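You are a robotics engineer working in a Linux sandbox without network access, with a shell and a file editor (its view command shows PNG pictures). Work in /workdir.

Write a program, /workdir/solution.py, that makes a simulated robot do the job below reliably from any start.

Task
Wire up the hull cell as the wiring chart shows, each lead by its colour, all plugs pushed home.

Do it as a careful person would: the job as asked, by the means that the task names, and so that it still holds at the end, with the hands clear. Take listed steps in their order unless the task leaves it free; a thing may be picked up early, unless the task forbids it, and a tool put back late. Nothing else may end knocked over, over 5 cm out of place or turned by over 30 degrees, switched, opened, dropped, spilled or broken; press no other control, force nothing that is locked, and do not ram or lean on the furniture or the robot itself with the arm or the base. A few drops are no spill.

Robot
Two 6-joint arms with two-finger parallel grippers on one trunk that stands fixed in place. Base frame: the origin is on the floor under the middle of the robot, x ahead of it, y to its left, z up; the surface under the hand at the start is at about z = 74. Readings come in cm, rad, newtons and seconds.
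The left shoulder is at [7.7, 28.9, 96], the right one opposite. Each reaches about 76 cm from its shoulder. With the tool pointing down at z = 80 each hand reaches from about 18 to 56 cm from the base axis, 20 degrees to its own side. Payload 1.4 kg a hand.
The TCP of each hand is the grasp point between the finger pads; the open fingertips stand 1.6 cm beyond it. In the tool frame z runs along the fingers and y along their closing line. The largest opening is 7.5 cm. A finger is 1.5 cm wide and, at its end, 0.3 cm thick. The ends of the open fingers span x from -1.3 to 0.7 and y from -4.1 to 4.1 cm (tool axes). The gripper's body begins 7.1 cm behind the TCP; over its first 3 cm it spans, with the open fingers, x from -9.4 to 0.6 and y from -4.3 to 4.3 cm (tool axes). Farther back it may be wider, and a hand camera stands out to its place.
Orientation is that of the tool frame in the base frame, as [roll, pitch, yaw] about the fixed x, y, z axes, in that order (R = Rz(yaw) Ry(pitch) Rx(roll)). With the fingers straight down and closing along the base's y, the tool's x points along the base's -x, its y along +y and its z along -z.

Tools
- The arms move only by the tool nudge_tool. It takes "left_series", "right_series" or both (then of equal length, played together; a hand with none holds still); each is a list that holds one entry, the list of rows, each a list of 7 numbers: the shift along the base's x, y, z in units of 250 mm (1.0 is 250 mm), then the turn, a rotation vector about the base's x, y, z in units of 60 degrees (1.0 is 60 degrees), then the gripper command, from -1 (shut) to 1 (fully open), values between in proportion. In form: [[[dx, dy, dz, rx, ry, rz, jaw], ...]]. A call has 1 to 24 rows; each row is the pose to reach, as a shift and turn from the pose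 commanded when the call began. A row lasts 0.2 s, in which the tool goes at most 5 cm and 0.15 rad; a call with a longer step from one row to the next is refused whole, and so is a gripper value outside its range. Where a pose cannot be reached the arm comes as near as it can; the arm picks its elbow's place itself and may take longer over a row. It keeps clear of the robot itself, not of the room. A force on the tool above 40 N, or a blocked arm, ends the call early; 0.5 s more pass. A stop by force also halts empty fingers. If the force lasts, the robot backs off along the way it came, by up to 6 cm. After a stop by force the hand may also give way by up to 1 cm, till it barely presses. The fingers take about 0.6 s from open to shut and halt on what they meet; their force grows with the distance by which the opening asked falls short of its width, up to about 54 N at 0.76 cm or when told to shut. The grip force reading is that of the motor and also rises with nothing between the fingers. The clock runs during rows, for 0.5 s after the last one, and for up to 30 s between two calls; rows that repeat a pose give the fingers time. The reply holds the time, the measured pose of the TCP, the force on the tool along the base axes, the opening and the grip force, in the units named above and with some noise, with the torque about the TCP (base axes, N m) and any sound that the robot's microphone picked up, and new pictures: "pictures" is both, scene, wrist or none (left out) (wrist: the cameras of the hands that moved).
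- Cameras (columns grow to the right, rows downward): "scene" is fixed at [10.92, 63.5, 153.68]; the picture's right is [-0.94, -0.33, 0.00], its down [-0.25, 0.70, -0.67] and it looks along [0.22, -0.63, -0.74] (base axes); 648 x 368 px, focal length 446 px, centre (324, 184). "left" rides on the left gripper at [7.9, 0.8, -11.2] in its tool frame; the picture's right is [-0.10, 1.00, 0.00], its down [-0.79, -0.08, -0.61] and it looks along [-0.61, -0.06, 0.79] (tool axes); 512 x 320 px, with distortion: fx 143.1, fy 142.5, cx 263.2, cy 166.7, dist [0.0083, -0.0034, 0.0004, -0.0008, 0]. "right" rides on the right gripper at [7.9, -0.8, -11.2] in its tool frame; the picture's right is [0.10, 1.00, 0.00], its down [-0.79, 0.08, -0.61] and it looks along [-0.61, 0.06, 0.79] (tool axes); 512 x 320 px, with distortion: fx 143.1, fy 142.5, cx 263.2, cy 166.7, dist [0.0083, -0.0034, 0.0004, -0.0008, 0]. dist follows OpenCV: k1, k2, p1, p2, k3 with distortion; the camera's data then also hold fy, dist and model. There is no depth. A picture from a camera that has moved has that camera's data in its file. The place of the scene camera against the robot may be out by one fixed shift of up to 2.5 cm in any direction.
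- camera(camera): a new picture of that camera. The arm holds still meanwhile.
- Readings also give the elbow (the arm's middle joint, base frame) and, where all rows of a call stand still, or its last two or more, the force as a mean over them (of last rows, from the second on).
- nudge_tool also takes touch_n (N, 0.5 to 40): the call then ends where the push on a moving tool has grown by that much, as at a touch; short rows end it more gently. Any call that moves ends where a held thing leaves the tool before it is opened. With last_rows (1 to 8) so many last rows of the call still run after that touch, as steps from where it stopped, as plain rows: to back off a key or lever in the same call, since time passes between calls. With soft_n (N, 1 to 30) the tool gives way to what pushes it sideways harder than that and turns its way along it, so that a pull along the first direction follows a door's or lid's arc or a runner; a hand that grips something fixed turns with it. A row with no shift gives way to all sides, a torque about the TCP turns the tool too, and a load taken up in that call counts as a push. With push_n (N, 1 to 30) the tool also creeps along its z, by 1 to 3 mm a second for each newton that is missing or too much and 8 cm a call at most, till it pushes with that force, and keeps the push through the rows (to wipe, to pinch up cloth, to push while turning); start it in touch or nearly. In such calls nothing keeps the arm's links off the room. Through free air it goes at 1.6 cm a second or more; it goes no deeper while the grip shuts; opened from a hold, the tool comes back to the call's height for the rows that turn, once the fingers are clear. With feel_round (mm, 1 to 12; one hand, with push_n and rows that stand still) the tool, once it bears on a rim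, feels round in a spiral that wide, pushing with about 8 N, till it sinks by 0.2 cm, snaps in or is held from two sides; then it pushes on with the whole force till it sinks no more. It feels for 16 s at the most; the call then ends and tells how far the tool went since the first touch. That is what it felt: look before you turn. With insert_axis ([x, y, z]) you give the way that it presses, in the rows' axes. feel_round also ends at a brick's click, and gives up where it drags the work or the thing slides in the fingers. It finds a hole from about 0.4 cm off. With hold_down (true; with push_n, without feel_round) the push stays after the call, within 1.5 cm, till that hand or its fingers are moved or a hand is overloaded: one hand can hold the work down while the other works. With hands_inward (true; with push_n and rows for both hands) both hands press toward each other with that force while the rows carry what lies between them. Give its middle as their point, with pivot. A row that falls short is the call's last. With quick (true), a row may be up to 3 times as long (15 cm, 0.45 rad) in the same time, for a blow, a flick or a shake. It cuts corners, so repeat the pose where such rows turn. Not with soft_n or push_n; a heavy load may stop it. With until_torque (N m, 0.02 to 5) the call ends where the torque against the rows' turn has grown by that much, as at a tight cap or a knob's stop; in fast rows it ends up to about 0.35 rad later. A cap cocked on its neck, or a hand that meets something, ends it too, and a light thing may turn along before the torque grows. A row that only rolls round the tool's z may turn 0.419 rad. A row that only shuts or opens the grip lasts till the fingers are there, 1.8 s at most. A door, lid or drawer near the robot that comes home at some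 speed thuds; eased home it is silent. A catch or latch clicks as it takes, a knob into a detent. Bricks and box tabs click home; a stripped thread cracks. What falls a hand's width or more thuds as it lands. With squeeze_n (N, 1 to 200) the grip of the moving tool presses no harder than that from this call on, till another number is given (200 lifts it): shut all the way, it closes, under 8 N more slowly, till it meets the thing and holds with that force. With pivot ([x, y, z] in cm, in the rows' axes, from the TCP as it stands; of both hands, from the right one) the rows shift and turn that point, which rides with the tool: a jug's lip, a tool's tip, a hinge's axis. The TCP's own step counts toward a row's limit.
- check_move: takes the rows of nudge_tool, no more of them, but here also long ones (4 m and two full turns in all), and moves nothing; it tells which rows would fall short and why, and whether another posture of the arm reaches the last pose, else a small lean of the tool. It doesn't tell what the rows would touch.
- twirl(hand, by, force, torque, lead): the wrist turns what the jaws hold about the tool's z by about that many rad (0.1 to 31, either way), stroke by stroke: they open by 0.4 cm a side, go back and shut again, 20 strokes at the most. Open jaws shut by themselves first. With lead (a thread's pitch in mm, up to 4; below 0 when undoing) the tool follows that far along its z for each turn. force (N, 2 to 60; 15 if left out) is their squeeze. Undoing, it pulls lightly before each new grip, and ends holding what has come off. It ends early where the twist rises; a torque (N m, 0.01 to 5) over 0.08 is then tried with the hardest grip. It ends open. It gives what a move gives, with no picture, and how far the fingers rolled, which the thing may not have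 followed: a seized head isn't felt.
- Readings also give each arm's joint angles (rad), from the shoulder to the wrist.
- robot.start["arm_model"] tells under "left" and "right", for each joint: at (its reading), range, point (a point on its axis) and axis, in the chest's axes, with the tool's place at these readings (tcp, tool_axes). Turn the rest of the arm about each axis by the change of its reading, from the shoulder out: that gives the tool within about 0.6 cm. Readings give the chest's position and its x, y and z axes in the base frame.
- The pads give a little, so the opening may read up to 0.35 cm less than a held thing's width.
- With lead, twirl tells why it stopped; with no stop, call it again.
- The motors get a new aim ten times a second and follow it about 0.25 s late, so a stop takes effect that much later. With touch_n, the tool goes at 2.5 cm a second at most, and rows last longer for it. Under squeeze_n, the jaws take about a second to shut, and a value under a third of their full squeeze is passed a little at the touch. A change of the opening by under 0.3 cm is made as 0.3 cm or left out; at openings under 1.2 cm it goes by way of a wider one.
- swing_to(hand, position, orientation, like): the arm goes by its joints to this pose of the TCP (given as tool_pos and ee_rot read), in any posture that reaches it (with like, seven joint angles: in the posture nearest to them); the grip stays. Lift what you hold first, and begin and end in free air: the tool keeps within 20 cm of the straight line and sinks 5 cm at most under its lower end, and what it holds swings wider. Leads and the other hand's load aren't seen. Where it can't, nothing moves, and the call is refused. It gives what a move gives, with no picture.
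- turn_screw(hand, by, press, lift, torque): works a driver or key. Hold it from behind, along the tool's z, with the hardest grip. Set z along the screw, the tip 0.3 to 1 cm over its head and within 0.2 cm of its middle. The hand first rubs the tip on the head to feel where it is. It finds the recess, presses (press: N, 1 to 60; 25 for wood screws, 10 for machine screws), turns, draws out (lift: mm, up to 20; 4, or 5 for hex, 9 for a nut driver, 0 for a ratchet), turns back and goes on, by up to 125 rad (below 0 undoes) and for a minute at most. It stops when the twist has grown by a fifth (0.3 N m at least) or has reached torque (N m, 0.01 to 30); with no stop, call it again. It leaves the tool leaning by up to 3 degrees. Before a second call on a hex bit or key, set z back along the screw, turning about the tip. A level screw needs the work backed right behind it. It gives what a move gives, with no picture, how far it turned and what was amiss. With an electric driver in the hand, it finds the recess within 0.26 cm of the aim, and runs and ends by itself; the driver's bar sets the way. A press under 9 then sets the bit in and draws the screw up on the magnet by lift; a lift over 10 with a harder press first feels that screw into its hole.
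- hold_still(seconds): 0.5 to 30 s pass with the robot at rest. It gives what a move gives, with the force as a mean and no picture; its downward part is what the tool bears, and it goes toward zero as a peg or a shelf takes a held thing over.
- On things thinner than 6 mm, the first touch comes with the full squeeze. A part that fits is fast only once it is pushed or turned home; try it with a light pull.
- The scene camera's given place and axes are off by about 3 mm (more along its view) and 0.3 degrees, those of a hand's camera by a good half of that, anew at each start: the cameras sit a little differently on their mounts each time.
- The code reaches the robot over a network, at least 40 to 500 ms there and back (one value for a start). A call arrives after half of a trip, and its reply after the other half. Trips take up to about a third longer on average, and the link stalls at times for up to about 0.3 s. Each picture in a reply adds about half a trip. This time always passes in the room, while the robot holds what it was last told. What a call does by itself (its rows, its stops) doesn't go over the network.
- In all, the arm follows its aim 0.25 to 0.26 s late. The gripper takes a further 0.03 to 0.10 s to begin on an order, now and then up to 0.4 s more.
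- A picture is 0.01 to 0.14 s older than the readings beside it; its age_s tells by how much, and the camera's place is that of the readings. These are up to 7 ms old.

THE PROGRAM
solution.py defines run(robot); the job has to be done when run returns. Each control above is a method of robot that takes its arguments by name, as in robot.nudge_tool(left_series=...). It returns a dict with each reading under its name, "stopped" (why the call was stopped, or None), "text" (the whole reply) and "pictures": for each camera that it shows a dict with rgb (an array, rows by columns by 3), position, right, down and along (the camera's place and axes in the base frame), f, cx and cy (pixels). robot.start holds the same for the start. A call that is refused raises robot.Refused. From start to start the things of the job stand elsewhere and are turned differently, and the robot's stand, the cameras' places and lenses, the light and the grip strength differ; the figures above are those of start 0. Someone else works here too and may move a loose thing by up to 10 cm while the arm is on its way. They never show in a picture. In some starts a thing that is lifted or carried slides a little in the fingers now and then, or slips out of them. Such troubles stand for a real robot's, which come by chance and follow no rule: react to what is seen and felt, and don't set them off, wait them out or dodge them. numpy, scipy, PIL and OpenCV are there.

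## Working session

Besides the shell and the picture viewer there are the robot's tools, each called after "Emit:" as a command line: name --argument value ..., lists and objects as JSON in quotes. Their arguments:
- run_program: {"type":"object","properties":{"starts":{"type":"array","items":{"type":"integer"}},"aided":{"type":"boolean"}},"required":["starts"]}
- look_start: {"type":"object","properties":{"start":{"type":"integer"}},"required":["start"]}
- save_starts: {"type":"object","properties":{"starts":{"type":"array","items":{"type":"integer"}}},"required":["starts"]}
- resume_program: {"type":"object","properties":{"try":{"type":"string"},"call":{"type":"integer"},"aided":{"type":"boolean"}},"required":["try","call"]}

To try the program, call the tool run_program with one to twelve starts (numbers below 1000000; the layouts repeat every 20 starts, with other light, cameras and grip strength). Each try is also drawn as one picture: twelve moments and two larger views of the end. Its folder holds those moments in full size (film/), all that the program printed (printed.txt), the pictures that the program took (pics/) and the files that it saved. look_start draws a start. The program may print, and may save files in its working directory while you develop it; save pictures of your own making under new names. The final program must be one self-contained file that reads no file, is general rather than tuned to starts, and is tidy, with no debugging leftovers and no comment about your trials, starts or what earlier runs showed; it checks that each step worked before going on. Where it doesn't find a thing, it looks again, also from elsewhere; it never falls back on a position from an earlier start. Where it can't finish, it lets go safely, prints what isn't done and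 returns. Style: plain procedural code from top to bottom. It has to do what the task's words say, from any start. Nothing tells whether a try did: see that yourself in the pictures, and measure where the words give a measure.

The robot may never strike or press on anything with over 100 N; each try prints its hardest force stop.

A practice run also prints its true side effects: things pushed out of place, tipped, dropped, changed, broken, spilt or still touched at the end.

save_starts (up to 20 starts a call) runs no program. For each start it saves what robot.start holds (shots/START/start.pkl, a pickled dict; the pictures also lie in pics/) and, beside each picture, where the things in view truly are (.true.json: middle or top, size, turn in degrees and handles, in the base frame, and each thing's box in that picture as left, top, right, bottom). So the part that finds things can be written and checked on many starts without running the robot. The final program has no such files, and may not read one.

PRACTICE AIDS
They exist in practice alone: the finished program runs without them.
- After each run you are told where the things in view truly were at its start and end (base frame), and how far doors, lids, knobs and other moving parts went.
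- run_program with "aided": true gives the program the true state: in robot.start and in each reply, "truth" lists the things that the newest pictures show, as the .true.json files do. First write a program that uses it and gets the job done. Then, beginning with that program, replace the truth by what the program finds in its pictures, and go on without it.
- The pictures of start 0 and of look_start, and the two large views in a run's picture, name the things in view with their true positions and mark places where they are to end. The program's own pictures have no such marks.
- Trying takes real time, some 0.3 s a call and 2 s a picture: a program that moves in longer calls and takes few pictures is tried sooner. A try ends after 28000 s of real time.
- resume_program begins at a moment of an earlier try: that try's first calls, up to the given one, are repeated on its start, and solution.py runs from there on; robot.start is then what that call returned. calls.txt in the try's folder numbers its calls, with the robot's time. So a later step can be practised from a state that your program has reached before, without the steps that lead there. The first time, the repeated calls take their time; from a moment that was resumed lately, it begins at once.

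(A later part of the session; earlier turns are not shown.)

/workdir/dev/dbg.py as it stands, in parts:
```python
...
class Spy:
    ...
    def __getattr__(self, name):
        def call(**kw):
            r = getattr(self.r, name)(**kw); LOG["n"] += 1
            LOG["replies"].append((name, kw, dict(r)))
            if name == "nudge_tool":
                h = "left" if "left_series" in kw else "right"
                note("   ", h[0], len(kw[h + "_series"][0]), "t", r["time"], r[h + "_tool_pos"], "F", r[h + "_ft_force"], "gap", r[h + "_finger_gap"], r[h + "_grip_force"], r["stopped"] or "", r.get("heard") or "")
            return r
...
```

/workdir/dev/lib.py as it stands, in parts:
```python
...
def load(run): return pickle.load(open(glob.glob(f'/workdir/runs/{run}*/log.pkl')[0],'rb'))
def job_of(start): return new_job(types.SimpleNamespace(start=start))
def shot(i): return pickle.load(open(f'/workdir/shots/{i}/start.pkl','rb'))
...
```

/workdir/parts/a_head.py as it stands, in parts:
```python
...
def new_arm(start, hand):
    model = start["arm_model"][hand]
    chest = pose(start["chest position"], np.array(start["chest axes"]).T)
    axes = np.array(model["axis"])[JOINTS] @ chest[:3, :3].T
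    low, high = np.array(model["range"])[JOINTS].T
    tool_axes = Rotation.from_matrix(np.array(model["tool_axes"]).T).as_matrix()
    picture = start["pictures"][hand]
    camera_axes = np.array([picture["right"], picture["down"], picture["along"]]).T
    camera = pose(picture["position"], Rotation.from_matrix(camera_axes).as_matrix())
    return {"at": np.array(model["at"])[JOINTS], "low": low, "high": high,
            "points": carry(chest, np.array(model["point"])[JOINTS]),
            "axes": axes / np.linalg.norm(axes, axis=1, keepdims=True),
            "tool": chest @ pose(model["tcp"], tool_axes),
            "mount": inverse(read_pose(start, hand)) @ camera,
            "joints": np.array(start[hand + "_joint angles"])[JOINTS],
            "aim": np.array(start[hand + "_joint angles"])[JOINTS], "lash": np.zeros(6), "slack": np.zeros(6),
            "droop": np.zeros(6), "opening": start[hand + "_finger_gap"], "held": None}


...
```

Emit:
run_program --starts '[7,2,10,3]' --aided true

```text
start 7: the program ran to its end; ended at 1157 s after 480 calls; force stops 2, the hardest at 40 N; side effects: none; picture: runs/027_start7/film.png
truly, at the start (base frame, cm): red lead middle [32.6, 7.1, 74.3]; red plug middle [36.4, 34.5, 74.7], turned 69.0 degrees; red plug middle [28.9, -20.4, 74.7], turned 88.0 degrees; yellow lead middle [35.4, -5.0, 74.3]; yellow plug middle [37.6, 14.5, 74.7], turned 102.0 degrees; yellow plug middle [35.0, -24.6, 74.7], turned 93.0 degrees; black lead middle [46.2, -3.1, 74.4]; black plug middle [51.2, 20.1, 74.7], turned -96.0 degrees; black plug middle [42.0, -26.4, 74.7], turned 72.0 degrees; blue lead middle [49.9, 6.8, 74.3]; blue plug middle [50.5, 30.5, 74.7], turned 82.0 degrees; blue plug middle [49.1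, -16.9, 74.7], turned 99.0 degrees; ammeter middle [59.7, -17.7, 80.4], turned -95.0 degrees; rectifier middle [62.0, 21.0, 79.1], turned -87.0 degrees; hull cell middle [61.3, -0.5, 81.1], turned -88.0 degrees; green specimen middle [43.5, 46.0, 75.2], turned 58.0 degrees
truly, at the end (base frame, cm): red lead middle [33.1, 0.4, 75.3]; red plug middle [53.1, 15.1, 78.2], turned -132.0 degrees; red plug middle [29.0, -23.8, 74.7], turned 135.0 degrees; yellow lead middle [39.4, -4.4, 75.3]; yellow plug middle [38.6, 12.7, 74.7], turned 15.0 degrees; yellow plug middle [53.3, -14.1, 78.2], turned 155.0 degrees; black lead middle [44.3, 12.4, 75.9]; black plug middle [52.5, 26.1, 78.2], turned 29.0 degrees; black plug middle [57.6, 3.0, 78.2], turned 121.0 degrees; blue lead middle [43.9, 8.2, 76.5]; blue plug middle [52.8, 20.6, 78.2], turned 63.0 degrees; blue plug middle [57.9, -2.5, 78.2], turned -108.0 degrees; ammeter middle [59.8, -17.7, 80.4], turned -96.0 degrees; green specimen middle [43.5, 46.0, 75.2], turned 58.0 degrees; black specimen middle [43.5, 52.0, 75.2], turned -90.0 degrees; thread guard middle [35.0, 61.5, 75.0], turned 180.0 degrees
[480] time is up
[480] plugged 6 steps 10 cpu 31 ["the plug won't go in", 'the arm was stopped: stopped', 'the arm was stopped: stopped', 'the arm was stopped: stopped']

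start 2: the program ran to its end; ended at 407 s after 156 calls; force stops 0; side effects: none; picture: runs/027_start2/film.png
truly, at the start (base frame, cm): red lead middle [21.0, 4.7, 74.3]; red plug middle [23.7, 32.3, 74.7], turned 58.0 degrees; red plug middle [18.1, -22.8, 74.7], turned 92.0 degrees; yellow lead middle [24.9, -0.2, 74.3]; yellow plug middle [27.5, 19.3, 74.7], turned 115.0 degrees; yellow plug middle [22.4, -19.7, 74.7], turned 92.0 degrees; black lead middle [31.0, 7.5, 74.3]; black plug middle [28.7, 31.1, 74.7], turned 77.0 degrees; black plug middle [33.2, -16.1, 74.7], turned 89.0 degrees; blue lead middle [33.9, -8.7, 74.3]; blue plug middle [33.4, 15.0, 74.7], turned 95.0 degrees; blue plug middle [34.5, -32.4, 74.7], turned 94.0 degrees; rectifier middle [49.7, 18.3, 79.1], turned -72.0 degrees; ammeter middle [50.1, -23.2, 80.4], turned -102.0 degrees; hull cell middle [52.8, -4.9, 81.1], turned -97.0 degrees; green specimen middle [33.5, 41.0, 75.2], turned 58.0 degrees
truly, at the end (base frame, cm): red lead middle [21.0, 4.7, 74.3]; red plug middle [23.7, 32.3, 74.7], turned 59.0 degrees; red plug middle [18.1, -22.8, 74.7], turned 91.0 degrees; yellow lead middle [24.0, 0.0, 74.3]; yellow plug middle [27.5, 19.2, 74.7], turned 84.0 degrees; yellow plug middle [22.4, -19.6, 74.7], turned 96.0 degrees; black lead middle [31.9, 14.9, 75.7]; black plug middle [30.2, 37.2, 74.7], turned 46.0 degrees; black plug middle [46.3, 1.5, 78.2], turned 146.0 degrees; blue lead middle [31.4, 5.0, 75.8]; blue plug middle [40.9, 15.4, 78.2], turned 74.0 degrees; blue plug middle [45.6, -4.0, 78.2], turned -140.0 degrees; black specimen middle [33.5, 47.0, 75.2], turned -90.0 degrees; green specimen middle [33.5, 41.0, 75.2], turned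 58.0 degrees; thread guard middle [25.0, 56.5, 75.0], turned 180.0 degrees; red specimen middle [40.5, 47.0, 75.2], turned 95.0 degrees
While freeing the left hand: the hand didn't get there
While freeing the left hand: the hand didn't get there
[156] ^^^^^^^^^^^^^^^
  File "solution.py", line 977, in search_table
    view = look_from(job, hand, hand_pose((x, y, z), swing * SIDE[hand] * DEG, tilt * DEG))
  File "solution.py", line 925, in look_from
    park(job, OTHER[hand])
    ~~~~^^^^^^^^^^^^^^^^^^
  File "solution.py", line 920, in park
    travel(job, hand, hand_pose((27, 44 * SIDE[hand], 101), -20 * DEG * SIDE[hand]))
    ~~~~~~^^^^^^^^^^^^^^^^^^^^^^^^^^^^^^^^^^^^^^^^^^^^^^^^^^^^^^^^^^^^^^^^^^^^^^^^^^
  File "solution.py", line 858, in travel
    raise Trouble("the hand didn't get there")
<run_path>.Trouble: the hand didn't get there

[156] plugged 3 steps 4 cpu 12 ["the hand didn't get there"]

start 10: the program ran to its end; ended at 1165 s after 524 calls; force stops 4, the hardest at 51 N; side effects: hc rectifier is still touched; picture: runs/027_start10/film.png
truly, at the start (base frame, cm): red lead middle [33.7, 8.1, 74.3]; red plug middle [34.7, 35.8, 74.7], turned 37.0 degrees; red plug middle [32.7, -19.5, 74.7], turned 94.0 degrees; yellow lead middle [35.3, 0.1, 74.4]; yellow plug middle [31.5, 19.4, 74.7], turned -115.0 degrees; yellow plug middle [37.0, -19.5, 74.7], turned 43.0 degrees; black lead middle [49.6, 10.4, 74.3]; black plug middle [44.9, 33.6, 74.7], turned 81.0 degrees; black plug middle [54.1, -12.9, 74.7], turned 90.0 degrees; blue lead middle [44.8, -1.1, 74.3]; blue plug middle [45.5, 22.6, 74.7], turned 92.0 degrees; blue plug middle [44.3, -24.7, 74.7], turned 92.0 degrees; hull cell middle [57.6, 1.9, 81.1], turned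 -80.0 degrees; rectifier middle [61.5, 22.9, 79.1], turned -84.0 degrees; green specimen middle [43.5, 46.0, 75.2], turned 58.0 degrees; ammeter middle [63.5, -16.0, 80.4], turned -92.0 degrees
truly, at the end (base frame, cm): red lead middle [43.4, 11.5, 77.8]; red plug middle [37.9, 33.1, 78.1], turned -129.0 degrees; red plug middle [55.2, -13.6, 78.2], turned -171.0 degrees; yellow lead middle [47.2, -2.3, 78.1]; yellow plug middle [51.6, -4.5, 78.2], turned 101.0 degrees; yellow plug middle [58.2, -8.7, 78.2], turned -137.0 degrees; black lead middle [39.4, 27.9, 75.1]; black plug middle [46.8, 40.2, 78.2], turned -29.0 degrees; black plug middle [45.0, 6.1, 74.7], turned -176.0 degrees; blue lead middle [40.8, 19.6, 77.1]; blue plug middle [42.6, 36.4, 78.2], turned -88.0 degrees; blue plug middle [50.7, 1.1, 78.2], turned 97.0 degrees; green specimen middle [43.5, 46.0, 75.2], turned 58.0 degrees; green specimen middle [50.5, 46.0, 75.2], turned -53.0 degrees; rectifier middle [49.0, 29.6, 79.1], turned -137.0 degrees; black specimen middle [43.5, 52.0, 75.2], turned -90.0 degrees
While freeing the left hand: the arm was stopped: stopped in row 13 (left hand): the held thing left the tool; the commanded pose is now the measured one
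[524] time is up
[524] plugged 6 steps 7 cpu 100 ["the plug isn't where it was", "the hand didn't get there", "the hand didn't get there", 'the arm was stopped: stopped', 'the arm was stopped: stopped', "the hand didn't get there", "the hand didn't get there", "the hand didn't get there"]

start 3: the program ran to its end; ended at 1022 s after 450 calls; force stops 1, the hardest at 40 N; side effects: none; picture: runs/027_start3/film.png
truly, at the start (base frame, cm): red lead middle [28.5, 11.0, 74.3]; red plug middle [29.1, 38.6, 74.7], turned 62.0 degrees; red plug middle [27.6, -16.7, 74.7], turned 96.0 degrees; yellow lead middle [32.6, 5.1, 74.3]; yellow plug middle [33.3, 24.8, 74.7], turned 121.0 degrees; yellow plug middle [32.1, -14.6, 74.7], turned 98.0 degrees; black lead middle [47.0, 23.0, 74.3]; black plug middle [50.0, 46.5, 74.8], turned 82.0 degrees; black plug middle [43.9, -0.5, 74.7], turned 82.0 degrees; blue lead middle [41.1, 7.7, 74.3]; blue plug middle [41.6, 31.4, 74.7], turned 93.0 degrees; blue plug middle [40.7, -16.0, 74.7], turned 93.0 degrees; rectifier middle [53.9, 31.0, 79.2], turned -83.0 degrees; hull cell middle [53.8, 11.0, 81.1], turned -89.0 degrees; ammeter middle [55.2, -7.6, 80.4], turned -97.0 degrees; green specimen middle [38.5, 56.0, 75.2], turned 58.0 degrees
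truly, at the end (base frame, cm): red lead middle [33.8, 4.3, 75.7]; red plug middle [44.8, 21.7, 78.3], turned -16.0 degrees; red plug middle [48.1, -9.8, 78.2], turned 150.0 degrees; yellow lead middle [41.9, 4.8, 78.4]; yellow plug middle [45.4, 4.9, 78.2], turned 87.0 degrees; yellow plug middle [48.8, -3.8, 78.2], turned 87.0 degrees; black lead middle [44.7, 25.1, 75.9]; black plug middle [51.1, 45.7, 75.0], turned 172.0 degrees; black plug middle [43.9, 2.0, 78.6], turned 161.0 degrees; blue lead middle [38.7, 12.4, 77.6]; blue plug middle [43.1, 27.0, 78.3], turned -76.0 degrees; blue plug middle [45.5, 10.3, 78.1], turned 99.0 degrees; green specimen middle [38.5, 56.0, 75.2], turned 58.0 degrees; black specimen middle [38.5, 62.0, 75.2], turned -90.0 degrees; green specimen middle [45.5, 56.0, 75.2], turned -53.0 degrees; rectifier middle [52.0, 29.8, 79.2], turned -72.0 degrees
While freeing the left hand: the arm was stopped: stopped in row 7 (left hand): the held thing left the tool; the commanded pose is now the measured one
[450] plugged 6 steps 10 cpu 42 ['the arm was stopped: stopped', "the hand didn't get there", "the hand didn't get there", "the hand didn't get there"]
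```

```bash
cd /workdir; for s in 2 3; do echo == $s; grep '\] \*' runs/027_start$s/notes.txt | cut -c1-190; done
```

```text
== 2
[31] * devices [ 41.64  15.69   0.31  46.26  -4.28  -0.13  44.01 -22.16  -0.22]
[31] * search ['black', 'blue', 'yellow', 'red'] False
[44] * STEP blue [ 33.58 -32.33] -88 right HEATER skew/tilt/lean [0, 46, 0]   clutter 0.00 cost 0.00 share 0.86 r 27
[47] * STEP blue [ 33.45 -32.37] -89 right HEATER skew/tilt/lean [0, 46, 0]   clutter 0.00 cost 0.00 share 0.93 r 20
[53] * gripped [-0.19 -0.11 -0.11] 1.30 52.40
[57] * held [0.82 0.53 0.42] [ 0.01 -0.01 -0.12] [-0.02  4.38 -0.52]
[60] * held [0.82 0.6  0.46] [ 0.    0.   -0.01] [ 0.07 -2.2   0.38]
[60] * lined up True True 7
[64] * entered 0 [-1.31  0.08  0.05] [-0.64 -0.08  0.09]
[66] * snap 20 1.61
[69] * search ['blue', 'red'] True
[74] * STEP blue [35.76 30.42] 64 left HEAT skew/tilt/lean [0, 46, 0]   clutter 0.00 cost 0.00 share 0.96 r 26
[76] * STEP blue [35.81 30.38] 64 left HEAT skew/tilt/lean [0, 46, 0]   clutter 0.06 cost 0.31 share 0.91 r 21
[82] * gripped [-0.09  0.1   0.15] 1.30 52.40
[86] * held [0.52 0.16 0.34] [0.02 0.02 0.11] [-0.59 -1.33  0.75]
[90] * held [0.61 0.45 0.3 ] [ 0.   -0.02  0.07] [-0.44  2.64  0.15]
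[90] * lined up True True 5
[94] * entered 0 [-1.08 -0.05  0.02] [-0.43  0.    0.12]
[96] * snap 20 1.32
[99] * STEP black [ 32.28 -15.9 ] -85 left CATHODE skew/tilt/lean [0, 46, 0]   clutter 0.00 cost 0.00 share 0.97 r 26
[103] * STEP black [ 32.19 -15.99] -85 left CATHODE skew/tilt/lean [0, 46, 0]   clutter 0.00 cost 0.00 share 0.95 r 19
[111] * gripped [ 0.19 -0.48  0.08] 1.30 52.70
[115] * held [0.22 0.06 0.07] [-0.02 -0.   -0.11] [ 0.08 -6.41  0.04]
[119] * held [0.24 0.25 0.16] [0.02 0.   0.25] [-0.41  6.17 -0.26]
[119] * lined up True True 5
[125] * entered 1 [-1.16  0.02  0.01] [-0.64 -0.04  0.02]
[128] * snap 23 1.74
[131] * search ['black'] True
[133] * STEP black [28.26 32.95] 87 left MINUS skew/tilt/lean [0, 46, 0]   clutter 0.00 cost 0.00 share 0.97 r 26
[135] * STEP black [28.29 33.15] 88 left MINUS skew/tilt/lean [0, 46, 0]   clutter 0.00 cost 0.00 share 0.98 r 20
[143] * gripped [-0.17 -0.57  0.03] 1.32 53.00
[145] * TROUBLE the hand didn't get there
[149] * search ['black'] True
[156] * ^^^^^^^^^^^^^^^
    view = look_from(job, hand, hand_pose((x, y, z), swing * SIDE[hand] * DEG, tilt * DEG))
[156] * plugged 3 steps 4 cpu 12 ["the hand didn't get there"]
== 3
[31] * devices [46.57 29.8   0.12 48.35 10.49  0.01 50.28 -7.41 -0.12]
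[31] * search ['black', 'blue', 'yellow', 'red'] False
[44] * STEP yellow [33.74 23.72] 87 right ANODE skew/tilt/lean [0, 46, 0]   clutter 0.00 cost 0.00 share 0.79 r 31
[48] * STEP yellow [33.57 24.47] 87 right ANODE skew/tilt/lean [0, 46, 0]   clutter 0.00 cost 0.00 share 0.88 r 18
[55] * gripped [-0.22 -0.12 -0.37] 1.29 58.30
[59] * held [0.78 0.48 0.44] [-0.02  0.03 -0.34] [-0.78  2.59 -0.38]
[62] * held [0.71 0.52 0.5 ] [-0.01  0.    0.02] [-0.57 -0.78  0.26]
[62] * lined up True True 8
[68] * entered 1 [-0.86 -0.02  0.06] [-0.45  0.08  0.07]
[70] * snap 20 1.88
[73] * search ['yellow', 'blue', 'black'] True
[75] * STEP yellow [ 33.49 -20.35] -59 left OUT skew/tilt/lean [0, 46, 0]   clutter 0.00 cost 0.00 share 0.92 r 28
[79] * STEP yellow [ 33.41 -20.38] -58 left OUT skew/tilt/lean [0, 46, 0]   clutter 0.00 cost 0.00 share 0.89 r 19
[86] * gripped [ 0.11  0.23 -0.25] 1.29 58.40
[90] * held [0.88 0.83 0.43] [-0.02 -0.01 -0.16] [-0.23  4.11  0.07]
[93] * held [0.72 0.48 0.45] [-0.01  0.01  0.03] [ 0.36 -1.37  0.35]
[93] * lined up True True 4
[98] * entered 0 [-1.05 -0.14  0.07] [-0.35 -0.02  0.2 ]
[101] * snap 23 1.45
[104] * STEP blue [ 41.17 -16.17] -89 left HEATER skew/tilt/lean [0, 46, 0]   clutter 0.00 cost 0.01 share 0.96 r 21
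[106] * STEP blue [ 40.94 -16.32] -91 left HEATER skew/tilt/lean [0, 46, 0]   clutter 0.00 cost 0.00 share 0.91 r 19
[112] * gripped [-0.09  0.31 -0.27] 1.29 58.40
[116] * held [0.83 0.68 0.38] [-0.02  0.01 -0.16] [0.15 5.25 0.46]
[119] * held [0.78 0.62 0.42] [-0.02 -0.01  0.04] [ 0.68 -0.64 -0.5 ]
[119] * lined up True True 6
[123] * entered 0 [-1.25 -0.08  0.03] [-0.72 -0.1   0.09]
[129] * snap 32 1.79
[132] * search ['blue', 'black'] True
[134] * STEP blue [41.62 31.49] 94 left HEAT skew/tilt/lean [-12, 46, 0]   clutter 0.00 cost 0.23 share 0.87 r 27
[136] * STEP blue [41.63 31.5 ] 94 left HEAT skew/tilt/lean [-25, 46, 0]   clutter 0.35 cost 2.75 share 0.94 r 20
[142] * gripped [-0.24  0.1  -0.01] 1.29 57.70
[146] * held [0.52 0.31 0.22] [-0.01 -0.02  0.02] [ 0.05 -0.24  1.69]
[149] * held [0.56 0.31 0.24] [-0.02  0.01  0.03] [ 0.31  0.61 -0.23]
[149] * lined up False True 4
[153] * entered 0 [-1.41  0.01 -0.01] [-0.79  0.12  0.18]
[161] * TROUBLE the arm was stopped: stopped in row 2 (left hand): the force on the tool passed its limit at 40 N (the readings are from after the stop); the commanded pose is now the measur
[169] * STEP blue [42.57 31.78] 66 left HEAT skew/tilt/lean [0, 46, 0]   clutter 0.00 cost 1.50 share 0.80 r 20
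[171] * STEP blue [42.56 31.76] 65 left HEAT skew/tilt/lean [0, 46, 0]   clutter 0.38 cost 3.39 share 0.94 r 19
[178] * gripped [-0.23  0.04  0.03] 1.29 57.90
[182] * held [0.56 0.15 0.47] [0.01 0.06 0.06] [ 0.61 -2.6  -0.23]
[185] * held [0.58 0.31 0.22] [-0.02 -0.04  0.03] [0.12 3.17 0.23]
[185] * lined up True False 3
[189] * entered 0 [-0.93 -0.11  0.07] [-0.26 -0.15  0.27]
[191] * snap 20 1.23
[194] * STEP red [29.36 38.43] 88 left PLUS skew/tilt/lean [0, 46, 0]   clutter 0.00 cost 0.00 share 0.89 r 24
[196] * STEP red [29.53 38.2 ] 88 left PLUS skew/tilt/lean [12, 46, 0]   clutter 0.21 cost 1.30 share 0.91 r 20
[204] * gripped [-0.59  0.12  0.01] 1.29 57.90
[208] * held [0.69 0.34 0.6 ] [ 0.01  0.03 -0.02] [ 0.5  -5.57 -0.88]
[212] * held [0.77 0.66 0.48] [ 0.01 -0.01  0.03] [ 0.1  -0.59 -0.02]
[212] * lined up True True 4
[216] * entered 0 [-1.13 -0.17  0.02] [-0.44 -0.16  0.21]
[219] * snap 23 1.37
[222] * search ['red', 'black'] True
[224] * STEP red [ 28.03 -21.7 ] -81 left IN skew/tilt/lean [0, 46, 0]   clutter 0.00 cost 0.00 share 0.96 r 29
[226] * STEP red [ 27.97 -21.99] -81 left IN skew/tilt/lean [0, 46, 0]   clutter 0.00 cost 0.00 share 0.95 r 19
[234] * gripped [-0.22  0.06 -0.22] 1.29 57.90
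[238] * held [0.92 0.79 0.47] [-0.03 -0.02 -0.11] [0.37 3.34 0.04]
[242] * held [0.88 0.44 0.51] [-0.03  0.01  0.06] [0.05 0.44 0.09]
[242] * lined up True True 1
[246] * entered 0 [-1.11 -0.16  0.04] [-0.24 -0.02  0.13]
[248] * snap 20 1.58
[251] * search ['black'] False
[264] * search ['black'] False
[276] * STEP black [50.3  46.05] 81 left shift skew/tilt/lean [0, 0, 0]   clutter 0.00 cost 3.50 share 0.90 r 32
[279] * STEP black [50.36 46.05] 83 left shift skew/tilt/lean [0, 0, 0]   clutter 0.00 cost 2.50 share 0.98 r 21
[286] * gripped [-0.56 -0.13 -0.39] 1.29 58.50
[288] * TROUBLE the hand didn't get there
[295] * STEP black [51.36 45.89] 66 left shift skew/tilt/lean [0, 0, 0]  high clutter 0.00 cost 6.05 share 0.91 r 22
[297] * STEP black [51.3  45.92] 68 left shift skew/tilt/lean [0, 0, 0]  high clutter 0.00 cost 5.05 share 0.97 r 21
[305] * gripped [-0.42 -0.03 -0.1 ] 1.29 58.40
[307] * TROUBLE the hand didn't get there
[314] * STEP black [44.19 -0.41] -96 left shift skew/tilt/lean [0, 0, 30]   clutter 0.40 cost 10.49 share 0.74 r 29
[317] * STEP black [44.64  3.3 ] -87 left shift skew/tilt/lean [-20, -15, 15]   clutter 0.58 cost 9.93 share 0.79 r 20
[325] * gripped [-0.61  0.04 -0.79] 1.26 57.70
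[327] * TROUBLE the hand didn't get there
[333] * search ['black'] False
[345] * search ['black'] False
[356] * search ['black'] False
[368] * STEP black [ 17.95 -11.6 ] 90 right shift skew/tilt/lean [0, 0, 30]   clutter 0.00 cost 10.23 share 0.63 r 33
[370] * search ['black'] False
[384] * search ['black'] False
[399] * search ['black'] False
[414] * STEP black [17.02 26.95] 93 left shift skew/tilt/lean [0, -15, -40] back  clutter 0.00 cost 12.32 share 0.56 r 28
[416] * search ['black'] False
[431] * search ['black'] False
[450] * plugged 6 steps 10 cpu 42 ['the arm was stopped: stopped', "the hand didn't get there", "the hand didn't get there", "the hand didn't get there"]
```

View /workdir/runs/027_start2/film.png

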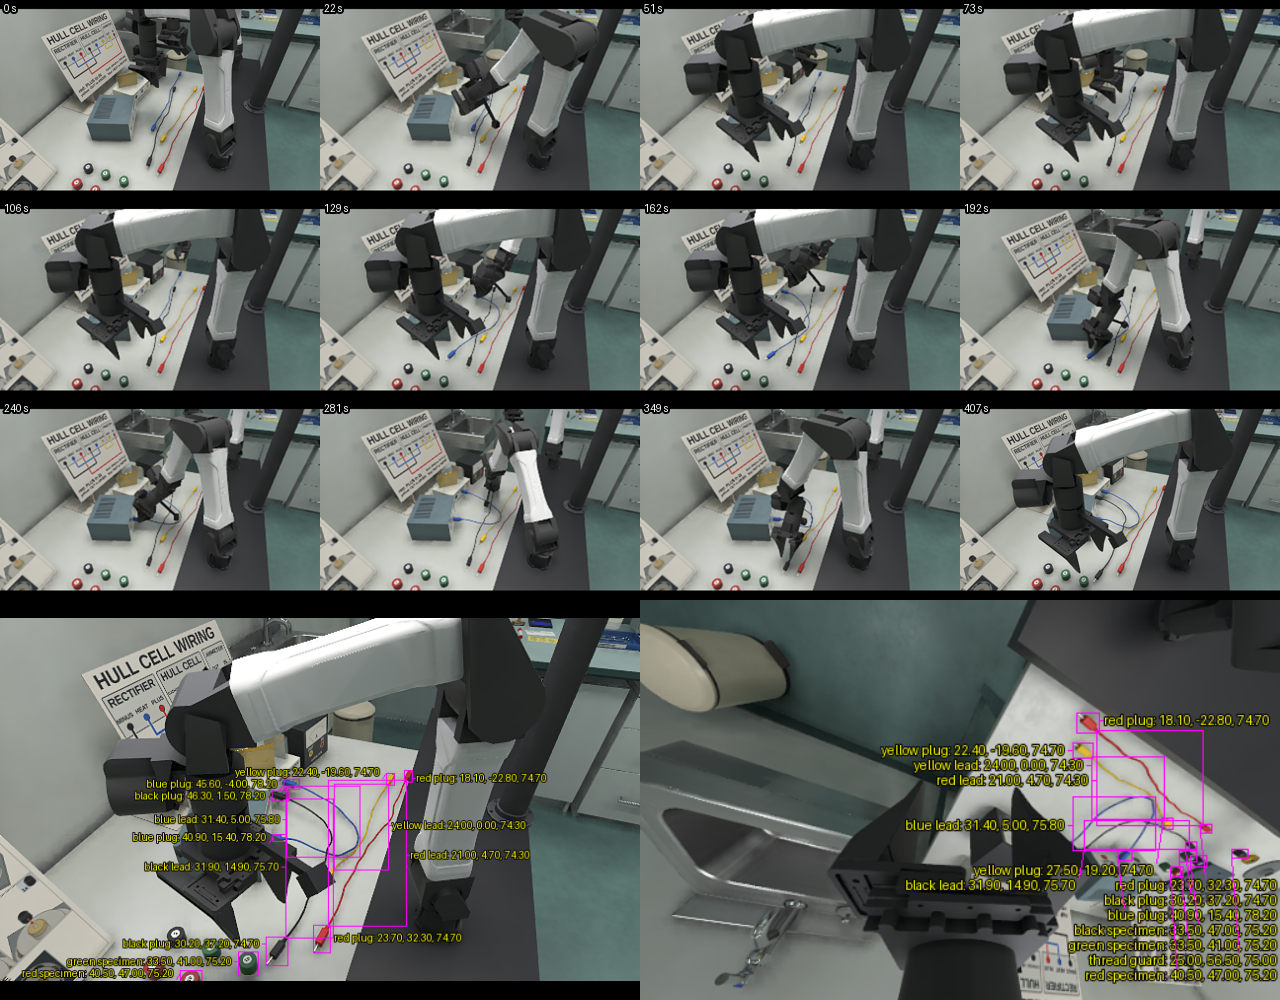

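```bash
cd /workdir; grep -E '^\[(13[3-9]|14[0-9]|15[0-9])\]' runs/027_start2/notes.txt | grep -v -E 'absorb|plug ' | cut -c1-170; echo;  grep -E '^\[(28[3-9]|29[0-3])\]' runs/027_start3/notes.txt | grep -v -E 'absorb|plug ' | cut -c1-170
```

```text
[133] mark step cpu 11
[133] * STEP black [28.26 32.95] 87 left MINUS skew/tilt/lean [0, 46, 0]   clutter 0.00 cost 0.00 share 0.97 r 26
[134]     l 17 t 345.70 [28.89, 34.2, 83.81] F [3.2, 0.2, 0.1] gap 3.05 0.10  
[134] lag left [ 22.57 -31.14  29.12 -21.58   8.79   4.39]
[135] * STEP black [28.29 33.15] 88 left MINUS skew/tilt/lean [0, 46, 0]   clutter 0.00 cost 0.00 share 0.98 r 20
[136]     l 7 t 349.20 [28.62, 31.75, 80.52] F [-1.8, 2.9, 0.7] gap 3.05 0.10  
[136] lag left [36.97  7.63 -3.91 10.57  7.89  9.09]
[137]     l 3 t 350.80 [28.77, 31.51, 77.71] F [0.7, 0.6, 2.4] gap 3.05 0.00  
[137] lag left [ 36.2    9.04  13.34 -10.86  -6.56   2.39]
[138] close (np.float64(0.927536231884058), array([0.06, 0.19, 0.09]), array([28.11, 33.22, 74.71]))
[139]     l 15 t 355.60 [28.57, 31.76, 77.52] F [-0.6, 0.1, -0.8] gap 3.05 0.00  
[139] settle left [-0.1  -0.57  0.09] [12.   -4.63  4.77 -2.84  0.38 -1.44]
[140]     l 15 t 359.70 [28.54, 31.52, 77.65] F [-0.4, 0.2, 0.0] gap 3.05 0.00  
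[140] settle left [-0.07 -0.47 -0.04] [12.   -3.31  6.59 -3.45  2.46 -0.25]
[141]     l 15 t 363.60 [28.48, 31.63, 77.59] F [-1.1, 0.5, 0.2] gap 3.05 0.10  
[141] settle left [-0.   -0.57  0.02] [12.   -5.26  8.14 -3.7   0.87  1.14]
[142]     l 17 t 368.00 [28.68, 31.63, 75.59] F [-1.5, 0.4, 2.5] gap 3.05 0.00  
[143]     l 3 t 369.80 [28.65, 31.6, 75.6] F [0.1, 0.3, 1.7] gap 1.32 53.00  
[143] * gripped [-0.17 -0.57  0.03] 1.32 53.00
[144]     l 5 t 371.80 [28.61, 32.34, 83.02] F [-0.8, -0.9, -1.5] gap 1.32 52.80  
[144] lag left [ 38.02 -12.84  -3.15  10.85  -3.88   3.85]
[144] mark picked cpu 11
[145]     l 14 t 375.00 [30.88, 21.32, 82.43] F [2.2, -2.9, -0.8] gap 1.32 52.40  
[145] lag left [  70.49  -14.94   52.65 -227.24  -94.7  -279.29]
[145] * TROUBLE the hand didn't get there
[146]     l 14 t 378.60 [28.0, 34.2, 80.71] F [-2.9, 0.7, 0.3] gap 1.32 52.80  
[146] lag left [143.3  -16.79  40.19 -63.39  14.51 -67.19]
[147]     l 4 t 379.70 [28.11, 35.21, 80.88] F [0.0, -0.9, -1.1] gap 1.32 53.00  
[147] lag left [210.76 -46.73  66.66 -92.17  42.04 -84.18]
[148]     l 3 t 381.90 [28.17, 35.16, 80.89] F [-1.0, -0.5, 0.3] gap 3.21 0.10  
[149]     l 4 t 383.10 [28.08, 36.4, 81.32] F [-0.5, 0.2, -1.2] gap 3.21 0.00  
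[149] lag left [  67.27 -107.    -23.74  112.15   17.63   -9.04]
[149] mark step cpu 11
[149] * search ['black'] True
[150]     l 3 t 384.70 [27.76, 37.64, 81.07] F [-0.5, -0.7, -3.3] gap 3.21 0.00  
[150] lag left [  69.01 -116.41  -25.36  113.88   17.46   -7.39]
[151]     l 22 t 390.00 [30.68, 41.11, 84.73] F [-2.0, -1.1, 0.2] gap 7.48 0.10  
[151] lag left [  2.47 -47.44 -79.49 143.13 -79.73 -52.75]
[151] look_from the hand didn't get there
[152]     l 10 t 393.00 [30.73, 24.88, 84.76] F [-5.8, 2.2, 0.7] gap 7.48 0.10  
[152] lag left [  9.55 -51.22 -75.68 106.37 -73.88 -36.37]
[152] look_from the hand didn't get there
[153]     l 10 t 396.00 [30.75, 8.96, 84.93] F [-3.7, 2.1, -0.5] gap 7.48 0.10  
[153] lag left [  7.38 -40.76 -66.1   60.56 -56.3  -41.77]
[153] look_from the hand didn't get there
[154]     l 10 t 399.10 [30.88, -7.06, 85.19] F [-2.7, 4.8, 0.0] gap 7.48 0.20  
[154] lag left [  5.79 -15.53 -78.82  37.8  -41.19 -41.96]
[154] look_from the hand didn't get there
[155]     l 24 t 404.90 [27.28, 39.43, 95.94] F [-3.7, -2.4, -3.1] gap 7.48 0.00  
[156]     l 4 t 406.70 [26.89, 45.07, 97.71] F [-3.4, -2.4, -1.9] gap 7.48 0.00  
[156] lag left [   7.72   28.2  -156.82  172.98  -68.52  -46.55]
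[156] * ^^^^^^^^^^^^^^^
[156] * plugged 3 steps 4 cpu 12 ["the hand didn't get there"]

[283]     l 16 t 638.50 [49.99, 46.09, 77.17] F [2.2, 0.2, 0.6] gap 3.07 0.10  
[283] settle left [-0.35 -0.16  0.21] [ -3.48  -8.59  12.    -1.   -12.23  -1.31]
[284]     l 16 t 642.40 [49.87, 45.94, 77.4] F [0.7, 0.6, -1.6] gap 3.07 0.10  
[284] settle left [-0.27  0.03 -0.02] [ -5.86 -13.22  12.    -5.59 -18.13  -2.86]
[285]     l 18 t 646.70 [50.17, 46.13, 75.77] F [-2.0, -1.6, 0.8] gap 3.07 0.20  
[286]     l 3 t 648.30 [50.15, 46.09, 75.77] F [-0.2, 0.1, 0.2] gap 1.29 58.50  
[286] * gripped [-0.56 -0.13 -0.39] 1.29 58.50
[287]     l 4 t 649.80 [49.47, 45.07, 78.62] F [-0.4, -2.0, -8.3] gap 1.29 58.00  
[287] lag left [-18.4  -73.37   9.74 -11.38 -12.43  -5.31]
[287] mark picked cpu 22
[288]     l 20 t 654.60 [38.01, 33.23, 80.19] F [-4.2, 3.7, -1.4] gap 1.29 58.30  
[288] lag left [  14.05   -0.93   22.11   75.71 -119.55  -21.15]
[288] * TROUBLE the hand didn't get there
[289]     l 3 t 655.90 [39.06, 34.1, 81.89] F [4.0, 2.7, -3.8] gap 1.29 58.60  
[289] lag left [  1.22 -30.27  22.52  21.45 -56.67  -9.1 ]
[290]     l 18 t 660.30 [49.72, 45.15, 80.27] F [-7.7, -2.9, -0.7] gap 1.29 58.00  
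[290] lag left [ -3.76  -4.91  23.1  -21.64  -7.65   6.66]
[291]     l 3 t 661.60 [49.82, 46.2, 77.06] F [-9.1, -4.6, 2.7] gap 1.29 57.90  
[291] lag left [-13.45  -1.93  35.58 -23.29 -12.38  -4.65]
[292]     l 18 t 665.90 [49.93, 46.09, 75.94] F [1.3, 1.6, 1.3] gap 1.29 58.40  
[293]     l 3 t 667.50 [49.99, 46.13, 75.82] F [-6.0, -2.6, 0.9] gap 3.18 0.00  
```

```bash
cd /workdir/dev; cat > t20.py <<'E'
from lib import *
L=load(sys.argv[1])
for n in map(int,sys.argv[2:]):
    a,kw,r=L[n];h='left' if 'left_series' in kw else 'right'
    print(n,a,r.get(h+'_joint angles'),r.get(h+'_elbow'),'\n   ',r['text'][:420].replace('\n',' | '))
print(L[n][2].keys())
E
python t20.py 027_start2 132 134 136 137 139 145 146 147 149; python t20.py 027_start3 287 288; python -c "
from lib import *
j=job_of(shot(2));a=j['arms']['left'];print(a['low'],a['high'],a['points'])"; grep -l "" ../runs/027_start2/* | head
```

```text
132 nudge_tool [0.178, 0.206, 0.0, 2.011, 0.93, 1.588, 0.202] [13.28, 28.69, 121.79] 
    time: 340.2 | left_tool_pos: [31.6, 24.79, 87.88] | left_ee_rot: [3.123, -0.001, -3.117] | left_ft_force: [-3.7, 0.3, 0.0] | left_moment: [-0.02, -0.03, 0.03] | left_finger_gap: 7.48 | left_grip_force: 0.0 | left_joint angles: [0.178, 0.206, 0.0, 2.011, 0.93, 1.588, 0.202] | left_elbow: [13.28, 28.69, 121.79] | right_tool_pos: [27.88, -44.25, 100.58] | right_ee_rot: [-3.112, 0.049, -2.709] | right_ft_force: [0.0, -0.4, -0.2] | right_moment:
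134 nudge_tool [-0.19, -0.002, 0.0, 2.402, 0.688, 1.813, 1.344] [7.9, 30.4, 122.42] 
    time: 345.7 | left_tool_pos: [28.89, 34.2, 83.81] | left_ee_rot: [3.141, 0.248, -1.602] | left_ft_force: [3.2, 0.2, 0.1] | left_moment: [-0.08, 0.08, -0.02] | left_finger_gap: 3.05 | left_grip_force: 0.1 | left_joint angles: [-0.19, -0.002, 0.0, 2.402, 0.688, 1.813, 1.344] | left_elbow: [7.9, 30.4, 122.42] | right_tool_pos: [27.88, -44.26, 100.58] | right_ee_rot: [-3.112, 0.049, -2.709] | right_ft_force: [-0.6, 0.0, -0.7] | right_moment: [-
136 nudge_tool [0.309, 0.281, 0.0, 2.388, 0.768, 2.334, 1.97] [14.9, 27.19, 121.39] 
    time: 349.2 | left_tool_pos: [28.62, 31.75, 80.52] | left_ee_rot: [3.126, 0.806, -1.606] | left_ft_force: [-1.8, 2.9, 0.7] | left_moment: [-0.11, 0.02, 0.01] | left_finger_gap: 3.05 | left_grip_force: 0.1 | left_joint angles: [0.309, 0.281, 0.0, 2.388, 0.768, 2.334, 1.97] | left_elbow: [14.9, 27.19, 121.39] | right_tool_pos: [27.88, -44.26, 100.58] | right_ee_rot: [-3.112, 0.049, -2.709] | right_ft_force: [0.2, -0.1, -0.2] | right_moment: [
137 nudge_tool [0.311, 0.382, 0.0, 2.405, 0.644, 2.321, 1.976] [17.32, 26.39, 120.5] 
    time: 350.8 | left_tool_pos: [28.77, 31.51, 77.71] | left_ee_rot: [3.133, 0.794, -1.595] | left_ft_force: [0.7, 0.6, 2.4] | left_moment: [0.04, 0.05, -0.04] | left_finger_gap: 3.05 | left_grip_force: 0.0 | left_joint angles: [0.311, 0.382, 0.0, 2.405, 0.644, 2.321, 1.976] | left_elbow: [17.32, 26.39, 120.5] | right_tool_pos: [27.88, -44.25, 100.58] | right_ee_rot: [-3.112, 0.049, -2.709] | right_ft_force: [0.0, 0.6, -0.4] | right_moment: [-
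139 nudge_tool [0.304, 0.386, 0.0, 2.416, 0.63, 2.325, 1.967] [17.39, 26.41, 120.51] 
    time: 355.6 | left_tool_pos: [28.57, 31.76, 77.52] | left_ee_rot: [3.127, 0.798, -1.6] | left_ft_force: [-0.6, 0.1, -0.8] | left_moment: [-0.04, -0.07, 0.04] | left_finger_gap: 3.05 | left_grip_force: 0.0 | left_joint angles: [0.304, 0.386, 0.0, 2.416, 0.63, 2.325, 1.967] | left_elbow: [17.39, 26.41, 120.51] | right_tool_pos: [27.88, -44.26, 100.58] | right_ee_rot: [-3.112, 0.047, -2.707] | right_ft_force: [0.0, 0.8, 0.4] | right_moment: [-
145 nudge_tool [0.663, 0.014, 0.0, 2.606, 0.199, 2.321, 1.114] [7.88, 28.49, 122.4] 
    time: 375.0 | left_tool_pos: [30.88, 21.32, 82.43] | left_ee_rot: [3.14, 0.804, -2.564] | left_ft_force: [2.2, -2.9, -0.8] | left_moment: [0.08, 0.02, 0.05] | left_finger_gap: 1.32 | left_grip_force: 52.4 | left_joint angles: [0.663, 0.014, 0.0, 2.606, 0.199, 2.321, 1.114] | left_elbow: [7.88, 28.49, 122.4] | left hand out of reach, approached as far as the arm can: row 11 (row 11: the arm would meet the robot's body; short by 0.7 cm 
146 nudge_tool [0.185, 0.298, 0.0, 2.354, 0.836, 2.3, 2.042] [15.61, 28.21, 121.2] 
    time: 378.6 | left_tool_pos: [28.0, 34.2, 80.71] | left_ee_rot: [3.117, 0.794, -1.428] | left_ft_force: [-2.9, 0.7, 0.3] | left_moment: [0.07, 0.0, -0.06] | left_finger_gap: 1.32 | left_grip_force: 52.8 | left_joint angles: [0.185, 0.298, 0.0, 2.354, 0.836, 2.3, 2.042] | left_elbow: [15.61, 28.21, 121.2] | left hand out of reach, approached as far as the arm can: row 13 (row 13: joint 6 at its end (1 is at the shoulder); short by 0.8 
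147 nudge_tool [0.136, 0.298, 0.0, 2.34, 0.845, 2.3, 2.044] [15.69, 28.69, 121.2] 
    time: 379.7 | left_tool_pos: [28.11, 35.21, 80.88] | left_ee_rot: [3.122, 0.792, -1.373] | left_ft_force: [0.0, -0.9, -1.1] | left_moment: [0.0, -0.05, 0.03] | left_finger_gap: 1.32 | left_grip_force: 53.0 | left_joint angles: [0.136, 0.298, 0.0, 2.34, 0.845, 2.3, 2.044] | left_elbow: [15.69, 28.69, 121.2] | left hand out of reach, approached as far as the arm can: row 1 (row 1: joint 6 at its end (1 is at the shoulder); short by 0.8 
149 nudge_tool [0.077, 0.298, 0.0, 2.314, 0.878, 2.295, 2.049] [15.7, 29.3, 121.19] 
    time: 383.1 | left_tool_pos: [28.08, 36.4, 81.32] | left_ee_rot: [3.115, 0.791, -1.314] | left_ft_force: [-0.5, 0.2, -1.2] | left_moment: [0.03, -0.01, -0.01] | left_finger_gap: 3.21 | left_grip_force: 0.0 | left_joint angles: [0.077, 0.298, 0.0, 2.314, 0.878, 2.295, 2.049] | left_elbow: [15.7, 29.3, 121.19] | left hand out of reach, approached as far as the arm can: row 1 (row 1: joint 6 at its end (1 is at the shoulder); short by 1.
dict_keys(['stopped', 'text', 'time', 'left_tool_pos', 'left_ee_rot', 'left_ft_force', 'left_moment', 'left_finger_gap', 'left_grip_force', 'left_joint angles', 'left_elbow', 'left hand out of reach, approached as far as the arm can', 'right_tool_pos', 'right_ee_rot', 'right_ft_force', 'right_moment', 'right_finger_gap', 'right_grip_force', 'right_joint angles', 'right_elbow', "left joints allow a turn about the tool's z of", 'chest position', 'chest axes', 'truth'])
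287 nudge_tool [-0.403, 1.052, 0.0, 1.016, 1.115, 1.597, 0.983] [28.9, 39.81, 109.1] 
    time: 649.8 | left_tool_pos: [49.47, 45.07, 78.62] | left_ee_rot: [3.091, -0.002, -1.756] | left_ft_force: [-0.4, -2.0, -8.3] | left_moment: [0.19, -0.05, -0.02] | left_finger_gap: 1.29 | left_grip_force: 58.0 | left_joint angles: [-0.403, 1.052, 0.0, 1.016, 1.115, 1.597, 0.983] | left_elbow: [28.9, 39.81, 109.1] | right_tool_pos: [26.72, -43.63, 100.5] | right_ee_rot: [3.126, 0.01, -2.763] | right_ft_force: [1.1, 0.3, -2.4] | right_moment:
288 nudge_tool [-0.164, 0.363, 0.0, 2.136, 0.538, 1.7, 1.272] [17.2, 31.9, 120.69] 
    time: 654.6 | left_tool_pos: [38.01, 33.23, 80.19] | left_ee_rot: [-3.079, 0.154, -1.695] | left_ft_force: [-4.2, 3.7, -1.4] | left_moment: [0.32, -0.1, 0.16] | left_finger_gap: 1.29 | left_grip_force: 58.3 | left_joint angles: [-0.164, 0.363, 0.0, 2.136, 0.538, 1.7, 1.272] | left_elbow: [17.2, 31.9, 120.69] | right_tool_pos: [26.71, -43.64, 100.51] | right_ee_rot: [3.126, 0.01, -2.765] | right_ft_force: [0.5, -0.3, -0.8] | right_moment: [0
dict_keys(['stopped', 'text', 'time', 'left_tool_pos', 'left_ee_rot', 'left_ft_force', 'left_moment', 'left_finger_gap', 'left_grip_force', 'left_joint angles', 'left_elbow', 'right_tool_pos', 'right_ee_rot', 'right_ft_force', 'right_moment', 'right_finger_gap', 'right_grip_force', 'right_joint angles', 'right_elbow', "left joints allow a turn about the tool's z of", 'chest position', 'chest axes', 'stops so far', 'truth'])
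[-2.58 -1.54  0.03 -1.54  0.03 -2.06] [3.02 2.06 3.05 1.54 3.11 2.06] [[  6.02  30.    91.92]
 [  7.74  28.97  96.01]
 [ 13.64  25.43 121.5 ]
 [ 35.24  12.52 123.31]
 [ 38.65  10.47 115.93]
 [ 35.25  12.47 112.38]]
../runs/027_start2/calls.txt
../runs/027_start2/film.png
../runs/027_start2/log.pkl
../runs/027_start2/marks.pkl
../runs/027_start2/notes.txt
../runs/027_start2/printed.txt
../runs/027_start2/solution.py
../runs/027_start2/views.pklgrep: ../runs/027_start2/film: Is a directory
grep: ../runs/027_start2/pics: Is a directory
```

```bash
cd /workdir/dev; cat > t21.py <<'E'
from lib import *
import collections
for d in sorted(glob.glob('/workdir/runs/02[2-9]*/log.pkl')):
    L=pickle.load(open(d,'rb'))
    for n,(a,kw,r) in enumerate(L):
        for k in r:
            if 'out of reach' in k: print(d.split('/')[3],n,k[:5],r[k][:150],r[k.split()[0]+'_joint angles'])
E
python t21.py | head -50; python - <<'E'
from lib import *
L=load('027_start2')
for n in (134,136,139):print(L[n][2]['text'][300:],'\n')
E
```

```text
027_start2 84 left  row 9 (row 9: the arm would meet the robot's body; short by 0.7 cm and 0.035 rad) [0.833, 0.183, 0.0, 2.449, 0.134, 2.286, 1.0]
027_start2 145 left  row 11 (row 11: the arm would meet the robot's body; short by 0.7 cm and 0.07 rad) [0.663, 0.014, 0.0, 2.606, 0.199, 2.321, 1.114]
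027_start2 146 left  row 13 (row 13: joint 6 at its end (1 is at the shoulder); short by 0.8 cm and 0.087 rad) [0.185, 0.298, 0.0, 2.354, 0.836, 2.3, 2.042]
027_start2 147 left  row 1 (row 1: joint 6 at its end (1 is at the shoulder); short by 0.8 cm and 0.052 rad) [0.136, 0.298, 0.0, 2.34, 0.845, 2.3, 2.044]
027_start2 149 left  row 1 (row 1: joint 6 at its end (1 is at the shoulder); short by 1.0 cm and 0.07 rad) [0.077, 0.298, 0.0, 2.314, 0.878, 2.295, 2.049]
ol_pos: [27.88, -44.26, 100.58]
right_ee_rot: [-3.112, 0.049, -2.709]
right_ft_force: [-0.6, 0.0, -0.7]
right_moment: [-0.05, 0.0, 0.0]
right_finger_gap: 7.45
right_grip_force: 0.1
right_joint angles: [-0.457, 0.012, 0.0, 1.705, 1.372, 1.552, -0.89]
right_elbow: [8.1, -30.98, 122.4]
left joints allow a turn about the tool's z of: [3.665, -0.524]
chest position: [0.01, -0.0, 96.01]
chest axes: [[1.0, 0.0, 0.0], [0.0, 1.0, 0.0], [0.0, 0.0, 1.0]] 

ool_pos: [27.88, -44.26, 100.58]
right_ee_rot: [-3.112, 0.049, -2.709]
right_ft_force: [0.2, -0.1, -0.2]
right_moment: [-0.04, -0.01, -0.02]
right_finger_gap: 7.45
right_grip_force: 0.1
right_joint angles: [-0.457, 0.012, 0.0, 1.705, 1.372, 1.552, -0.89]
right_elbow: [8.1, -30.98, 122.4]
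left joints allow a turn about the tool's z of: [4.189, 0.0]
chest position: [0.01, -0.0, 96.01]
chest axes: [[1.0, 0.0, 0.0], [0.0, 1.0, 0.0], [0.0, 0.0, 1.0]] 

tool_pos: [27.88, -44.26, 100.58]
right_ee_rot: [-3.112, 0.047, -2.707]
right_ft_force: [0.0, 0.8, 0.4]
right_moment: [-0.06, 0.01, 0.0]
right_finger_gap: 7.45
right_grip_force: 0.1
right_joint angles: [-0.457, 0.012, 0.0, 1.705, 1.372, 1.552, -0.89]
right_elbow: [8.1, -30.98, 122.4]
left joints allow a turn about the tool's z of: [4.189, 0.0]
chest position: [0.01, -0.0, 96.01]
chest axes: [[1.0, 0.0, 0.0], [0.0, 1.0, 0.0], [0.0, 0.0, 1.0]] 
```

```bash
cd /workdir; grep -E '^\[(14[6-9]|15[0-9]|16[0-8])\]' runs/027_start3/notes.txt | grep -v -E 'absorb|plug ' | cut -c1-150
```

```text
[146] search rectifier 0.78
[146] search rectifier 0.78
[146] * held [0.52 0.31 0.22] [-0.01 -0.02  0.02] [ 0.05 -0.24  1.69]
[147]     l 4 t 327.30 [39.72, 29.38, 77.0] F [-3.3, -1.2, 2.1] gap 1.29 57.90  
[147] lag left [-11.1   11.66  -8.69  -9.44 -13.38 -11.05]
[148]     l 15 t 331.10 [39.64, 29.41, 76.96] F [0.0, -0.1, -2.5] gap 1.29 58.20  
[148] settle left [0.23 0.13 0.16] [-1.27 -0.98 -2.52 -3.95  0.99 -3.44]
[149] * held [0.56 0.31 0.24] [-0.02  0.01  0.03] [ 0.31  0.61 -0.23]
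[149] * lined up False True 4
[150]     l 15 t 335.30 [40.04, 29.54, 79.12] F [1.1, 0.4, -1.6] gap 1.29 58.20  
[150] settle left [ 0.04  0.06 -0.02] [-1.4  -0.36 -4.48 -1.6  -0.61 -3.92]
[151]     l 14 t 338.80 [41.1, 29.73, 79.13] F [-4.8, 0.4, 1.3] gap 1.29 57.70  
[152]     l 14 t 342.40 [41.09, 29.71, 79.13] F [-3.6, -0.4, 1.3] gap 1.29 58.10  
[153]     l 10 t 345.10 [41.67, 29.86, 79.29] F [-3.8, 0.4, -3.7] gap 1.29 57.70  
[153] rub [0. 0.] [-0.02 -0.  ] [-1.41  0.01 -0.01] [-0.79  0.12  0.18]
[153] * entered 0 [-1.41  0.01 -0.01] [-0.79  0.12  0.18]
[154]     l 8 t 347.40 [41.81, 29.99, 79.28] F [-10.4, -0.6, 0.2] gap 1.29 58.60  
[154] push 13 [-0.64  0.21  0.12]
[155]     l 8 t 349.70 [41.86, 29.98, 79.23] F [-12.9, -0.8, 5.5] gap 1.29 58.00  
[155] push 17 [-0.6   0.2   0.05]
[156]     l 8 t 352.00 [41.95, 30.03, 79.15] F [-15.5, -0.8, 7.6] gap 1.29 58.20  
[156] push 20 [-0.51  0.22 -0.05]
[157]     l 8 t 354.30 [41.97, 30.03, 79.11] F [-18.2, -1.3, 8.1] gap 1.29 57.70  
[157] push 23 [-0.51  0.25 -0.11]
[158]     l 8 t 356.70 [42.1, 30.05, 79.18] F [-19.8, -2.0, 7.1] gap 1.29 57.40  
[158] push 26 [-0.36  0.24 -0.04]
[159]     l 8 t 359.00 [42.19, 30.07, 79.22] F [-22.7, -1.9, 10.8] gap 1.29 59.00  
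[159] push 29 [-0.28  0.26 -0.02]
[160]     l 8 t 361.30 [42.26, 30.08, 79.2] F [-24.2, -1.3, 10.1] gap 1.29 58.00  
[160] push 32 [-0.21  0.25 -0.06]
[161]     l 8 t 362.40 [41.89, 29.91, 79.14] F [-1.4, 0.2, 2.5] gap 1.29 58.40 stopped in row 2 (left hand): the force on the tool passed its limit at
[161] * TROUBLE the arm was stopped: stopped in row 2 (left hand): the force on the tool passed its limit at 40 N (the readings are from after the sto
[162]     l 4 t 363.90 [37.19, 30.09, 80.14] F [2.7, -0.2, -2.4] gap 1.29 57.90  
[162] lag left [  5.82 -26.01   1.72  43.42   2.46   9.89]
[163]     l 2 t 365.00 [37.32, 30.15, 81.99] F [0.9, -0.4, -3.3] gap 1.29 57.70  
[163] lag left [  3.84 -22.69 -18.76  49.35  -0.36   5.37]
[164]     l 12 t 368.40 [40.82, 29.98, 80.64] F [-3.0, 2.0, 0.7] gap 1.29 58.20  
[164] lag left [ 3.26 -4.5   5.89  5.88 -8.27  7.94]
[165]     l 3 t 369.70 [41.09, 30.06, 77.53] F [-0.2, -0.5, 1.3] gap 1.29 57.70  
[165] lag left [ -5.37  -3.75  27.11 -16.05 -25.12   6.62]
[166]     l 17 t 373.80 [41.03, 29.99, 75.88] F [-0.9, 1.8, 0.3] gap 1.29 58.00  
[167]     l 3 t 375.30 [41.07, 30.02, 75.9] F [0.0, -0.9, 0.3] gap 3.18 0.00  
[168]     l 6 t 377.20 [40.86, 29.99, 84.66] F [0.1, 0.4, -2.1] gap 3.18 0.00  
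[168] lag left [ -1.25 -29.05   4.96   6.42 -26.46   2.99]
```

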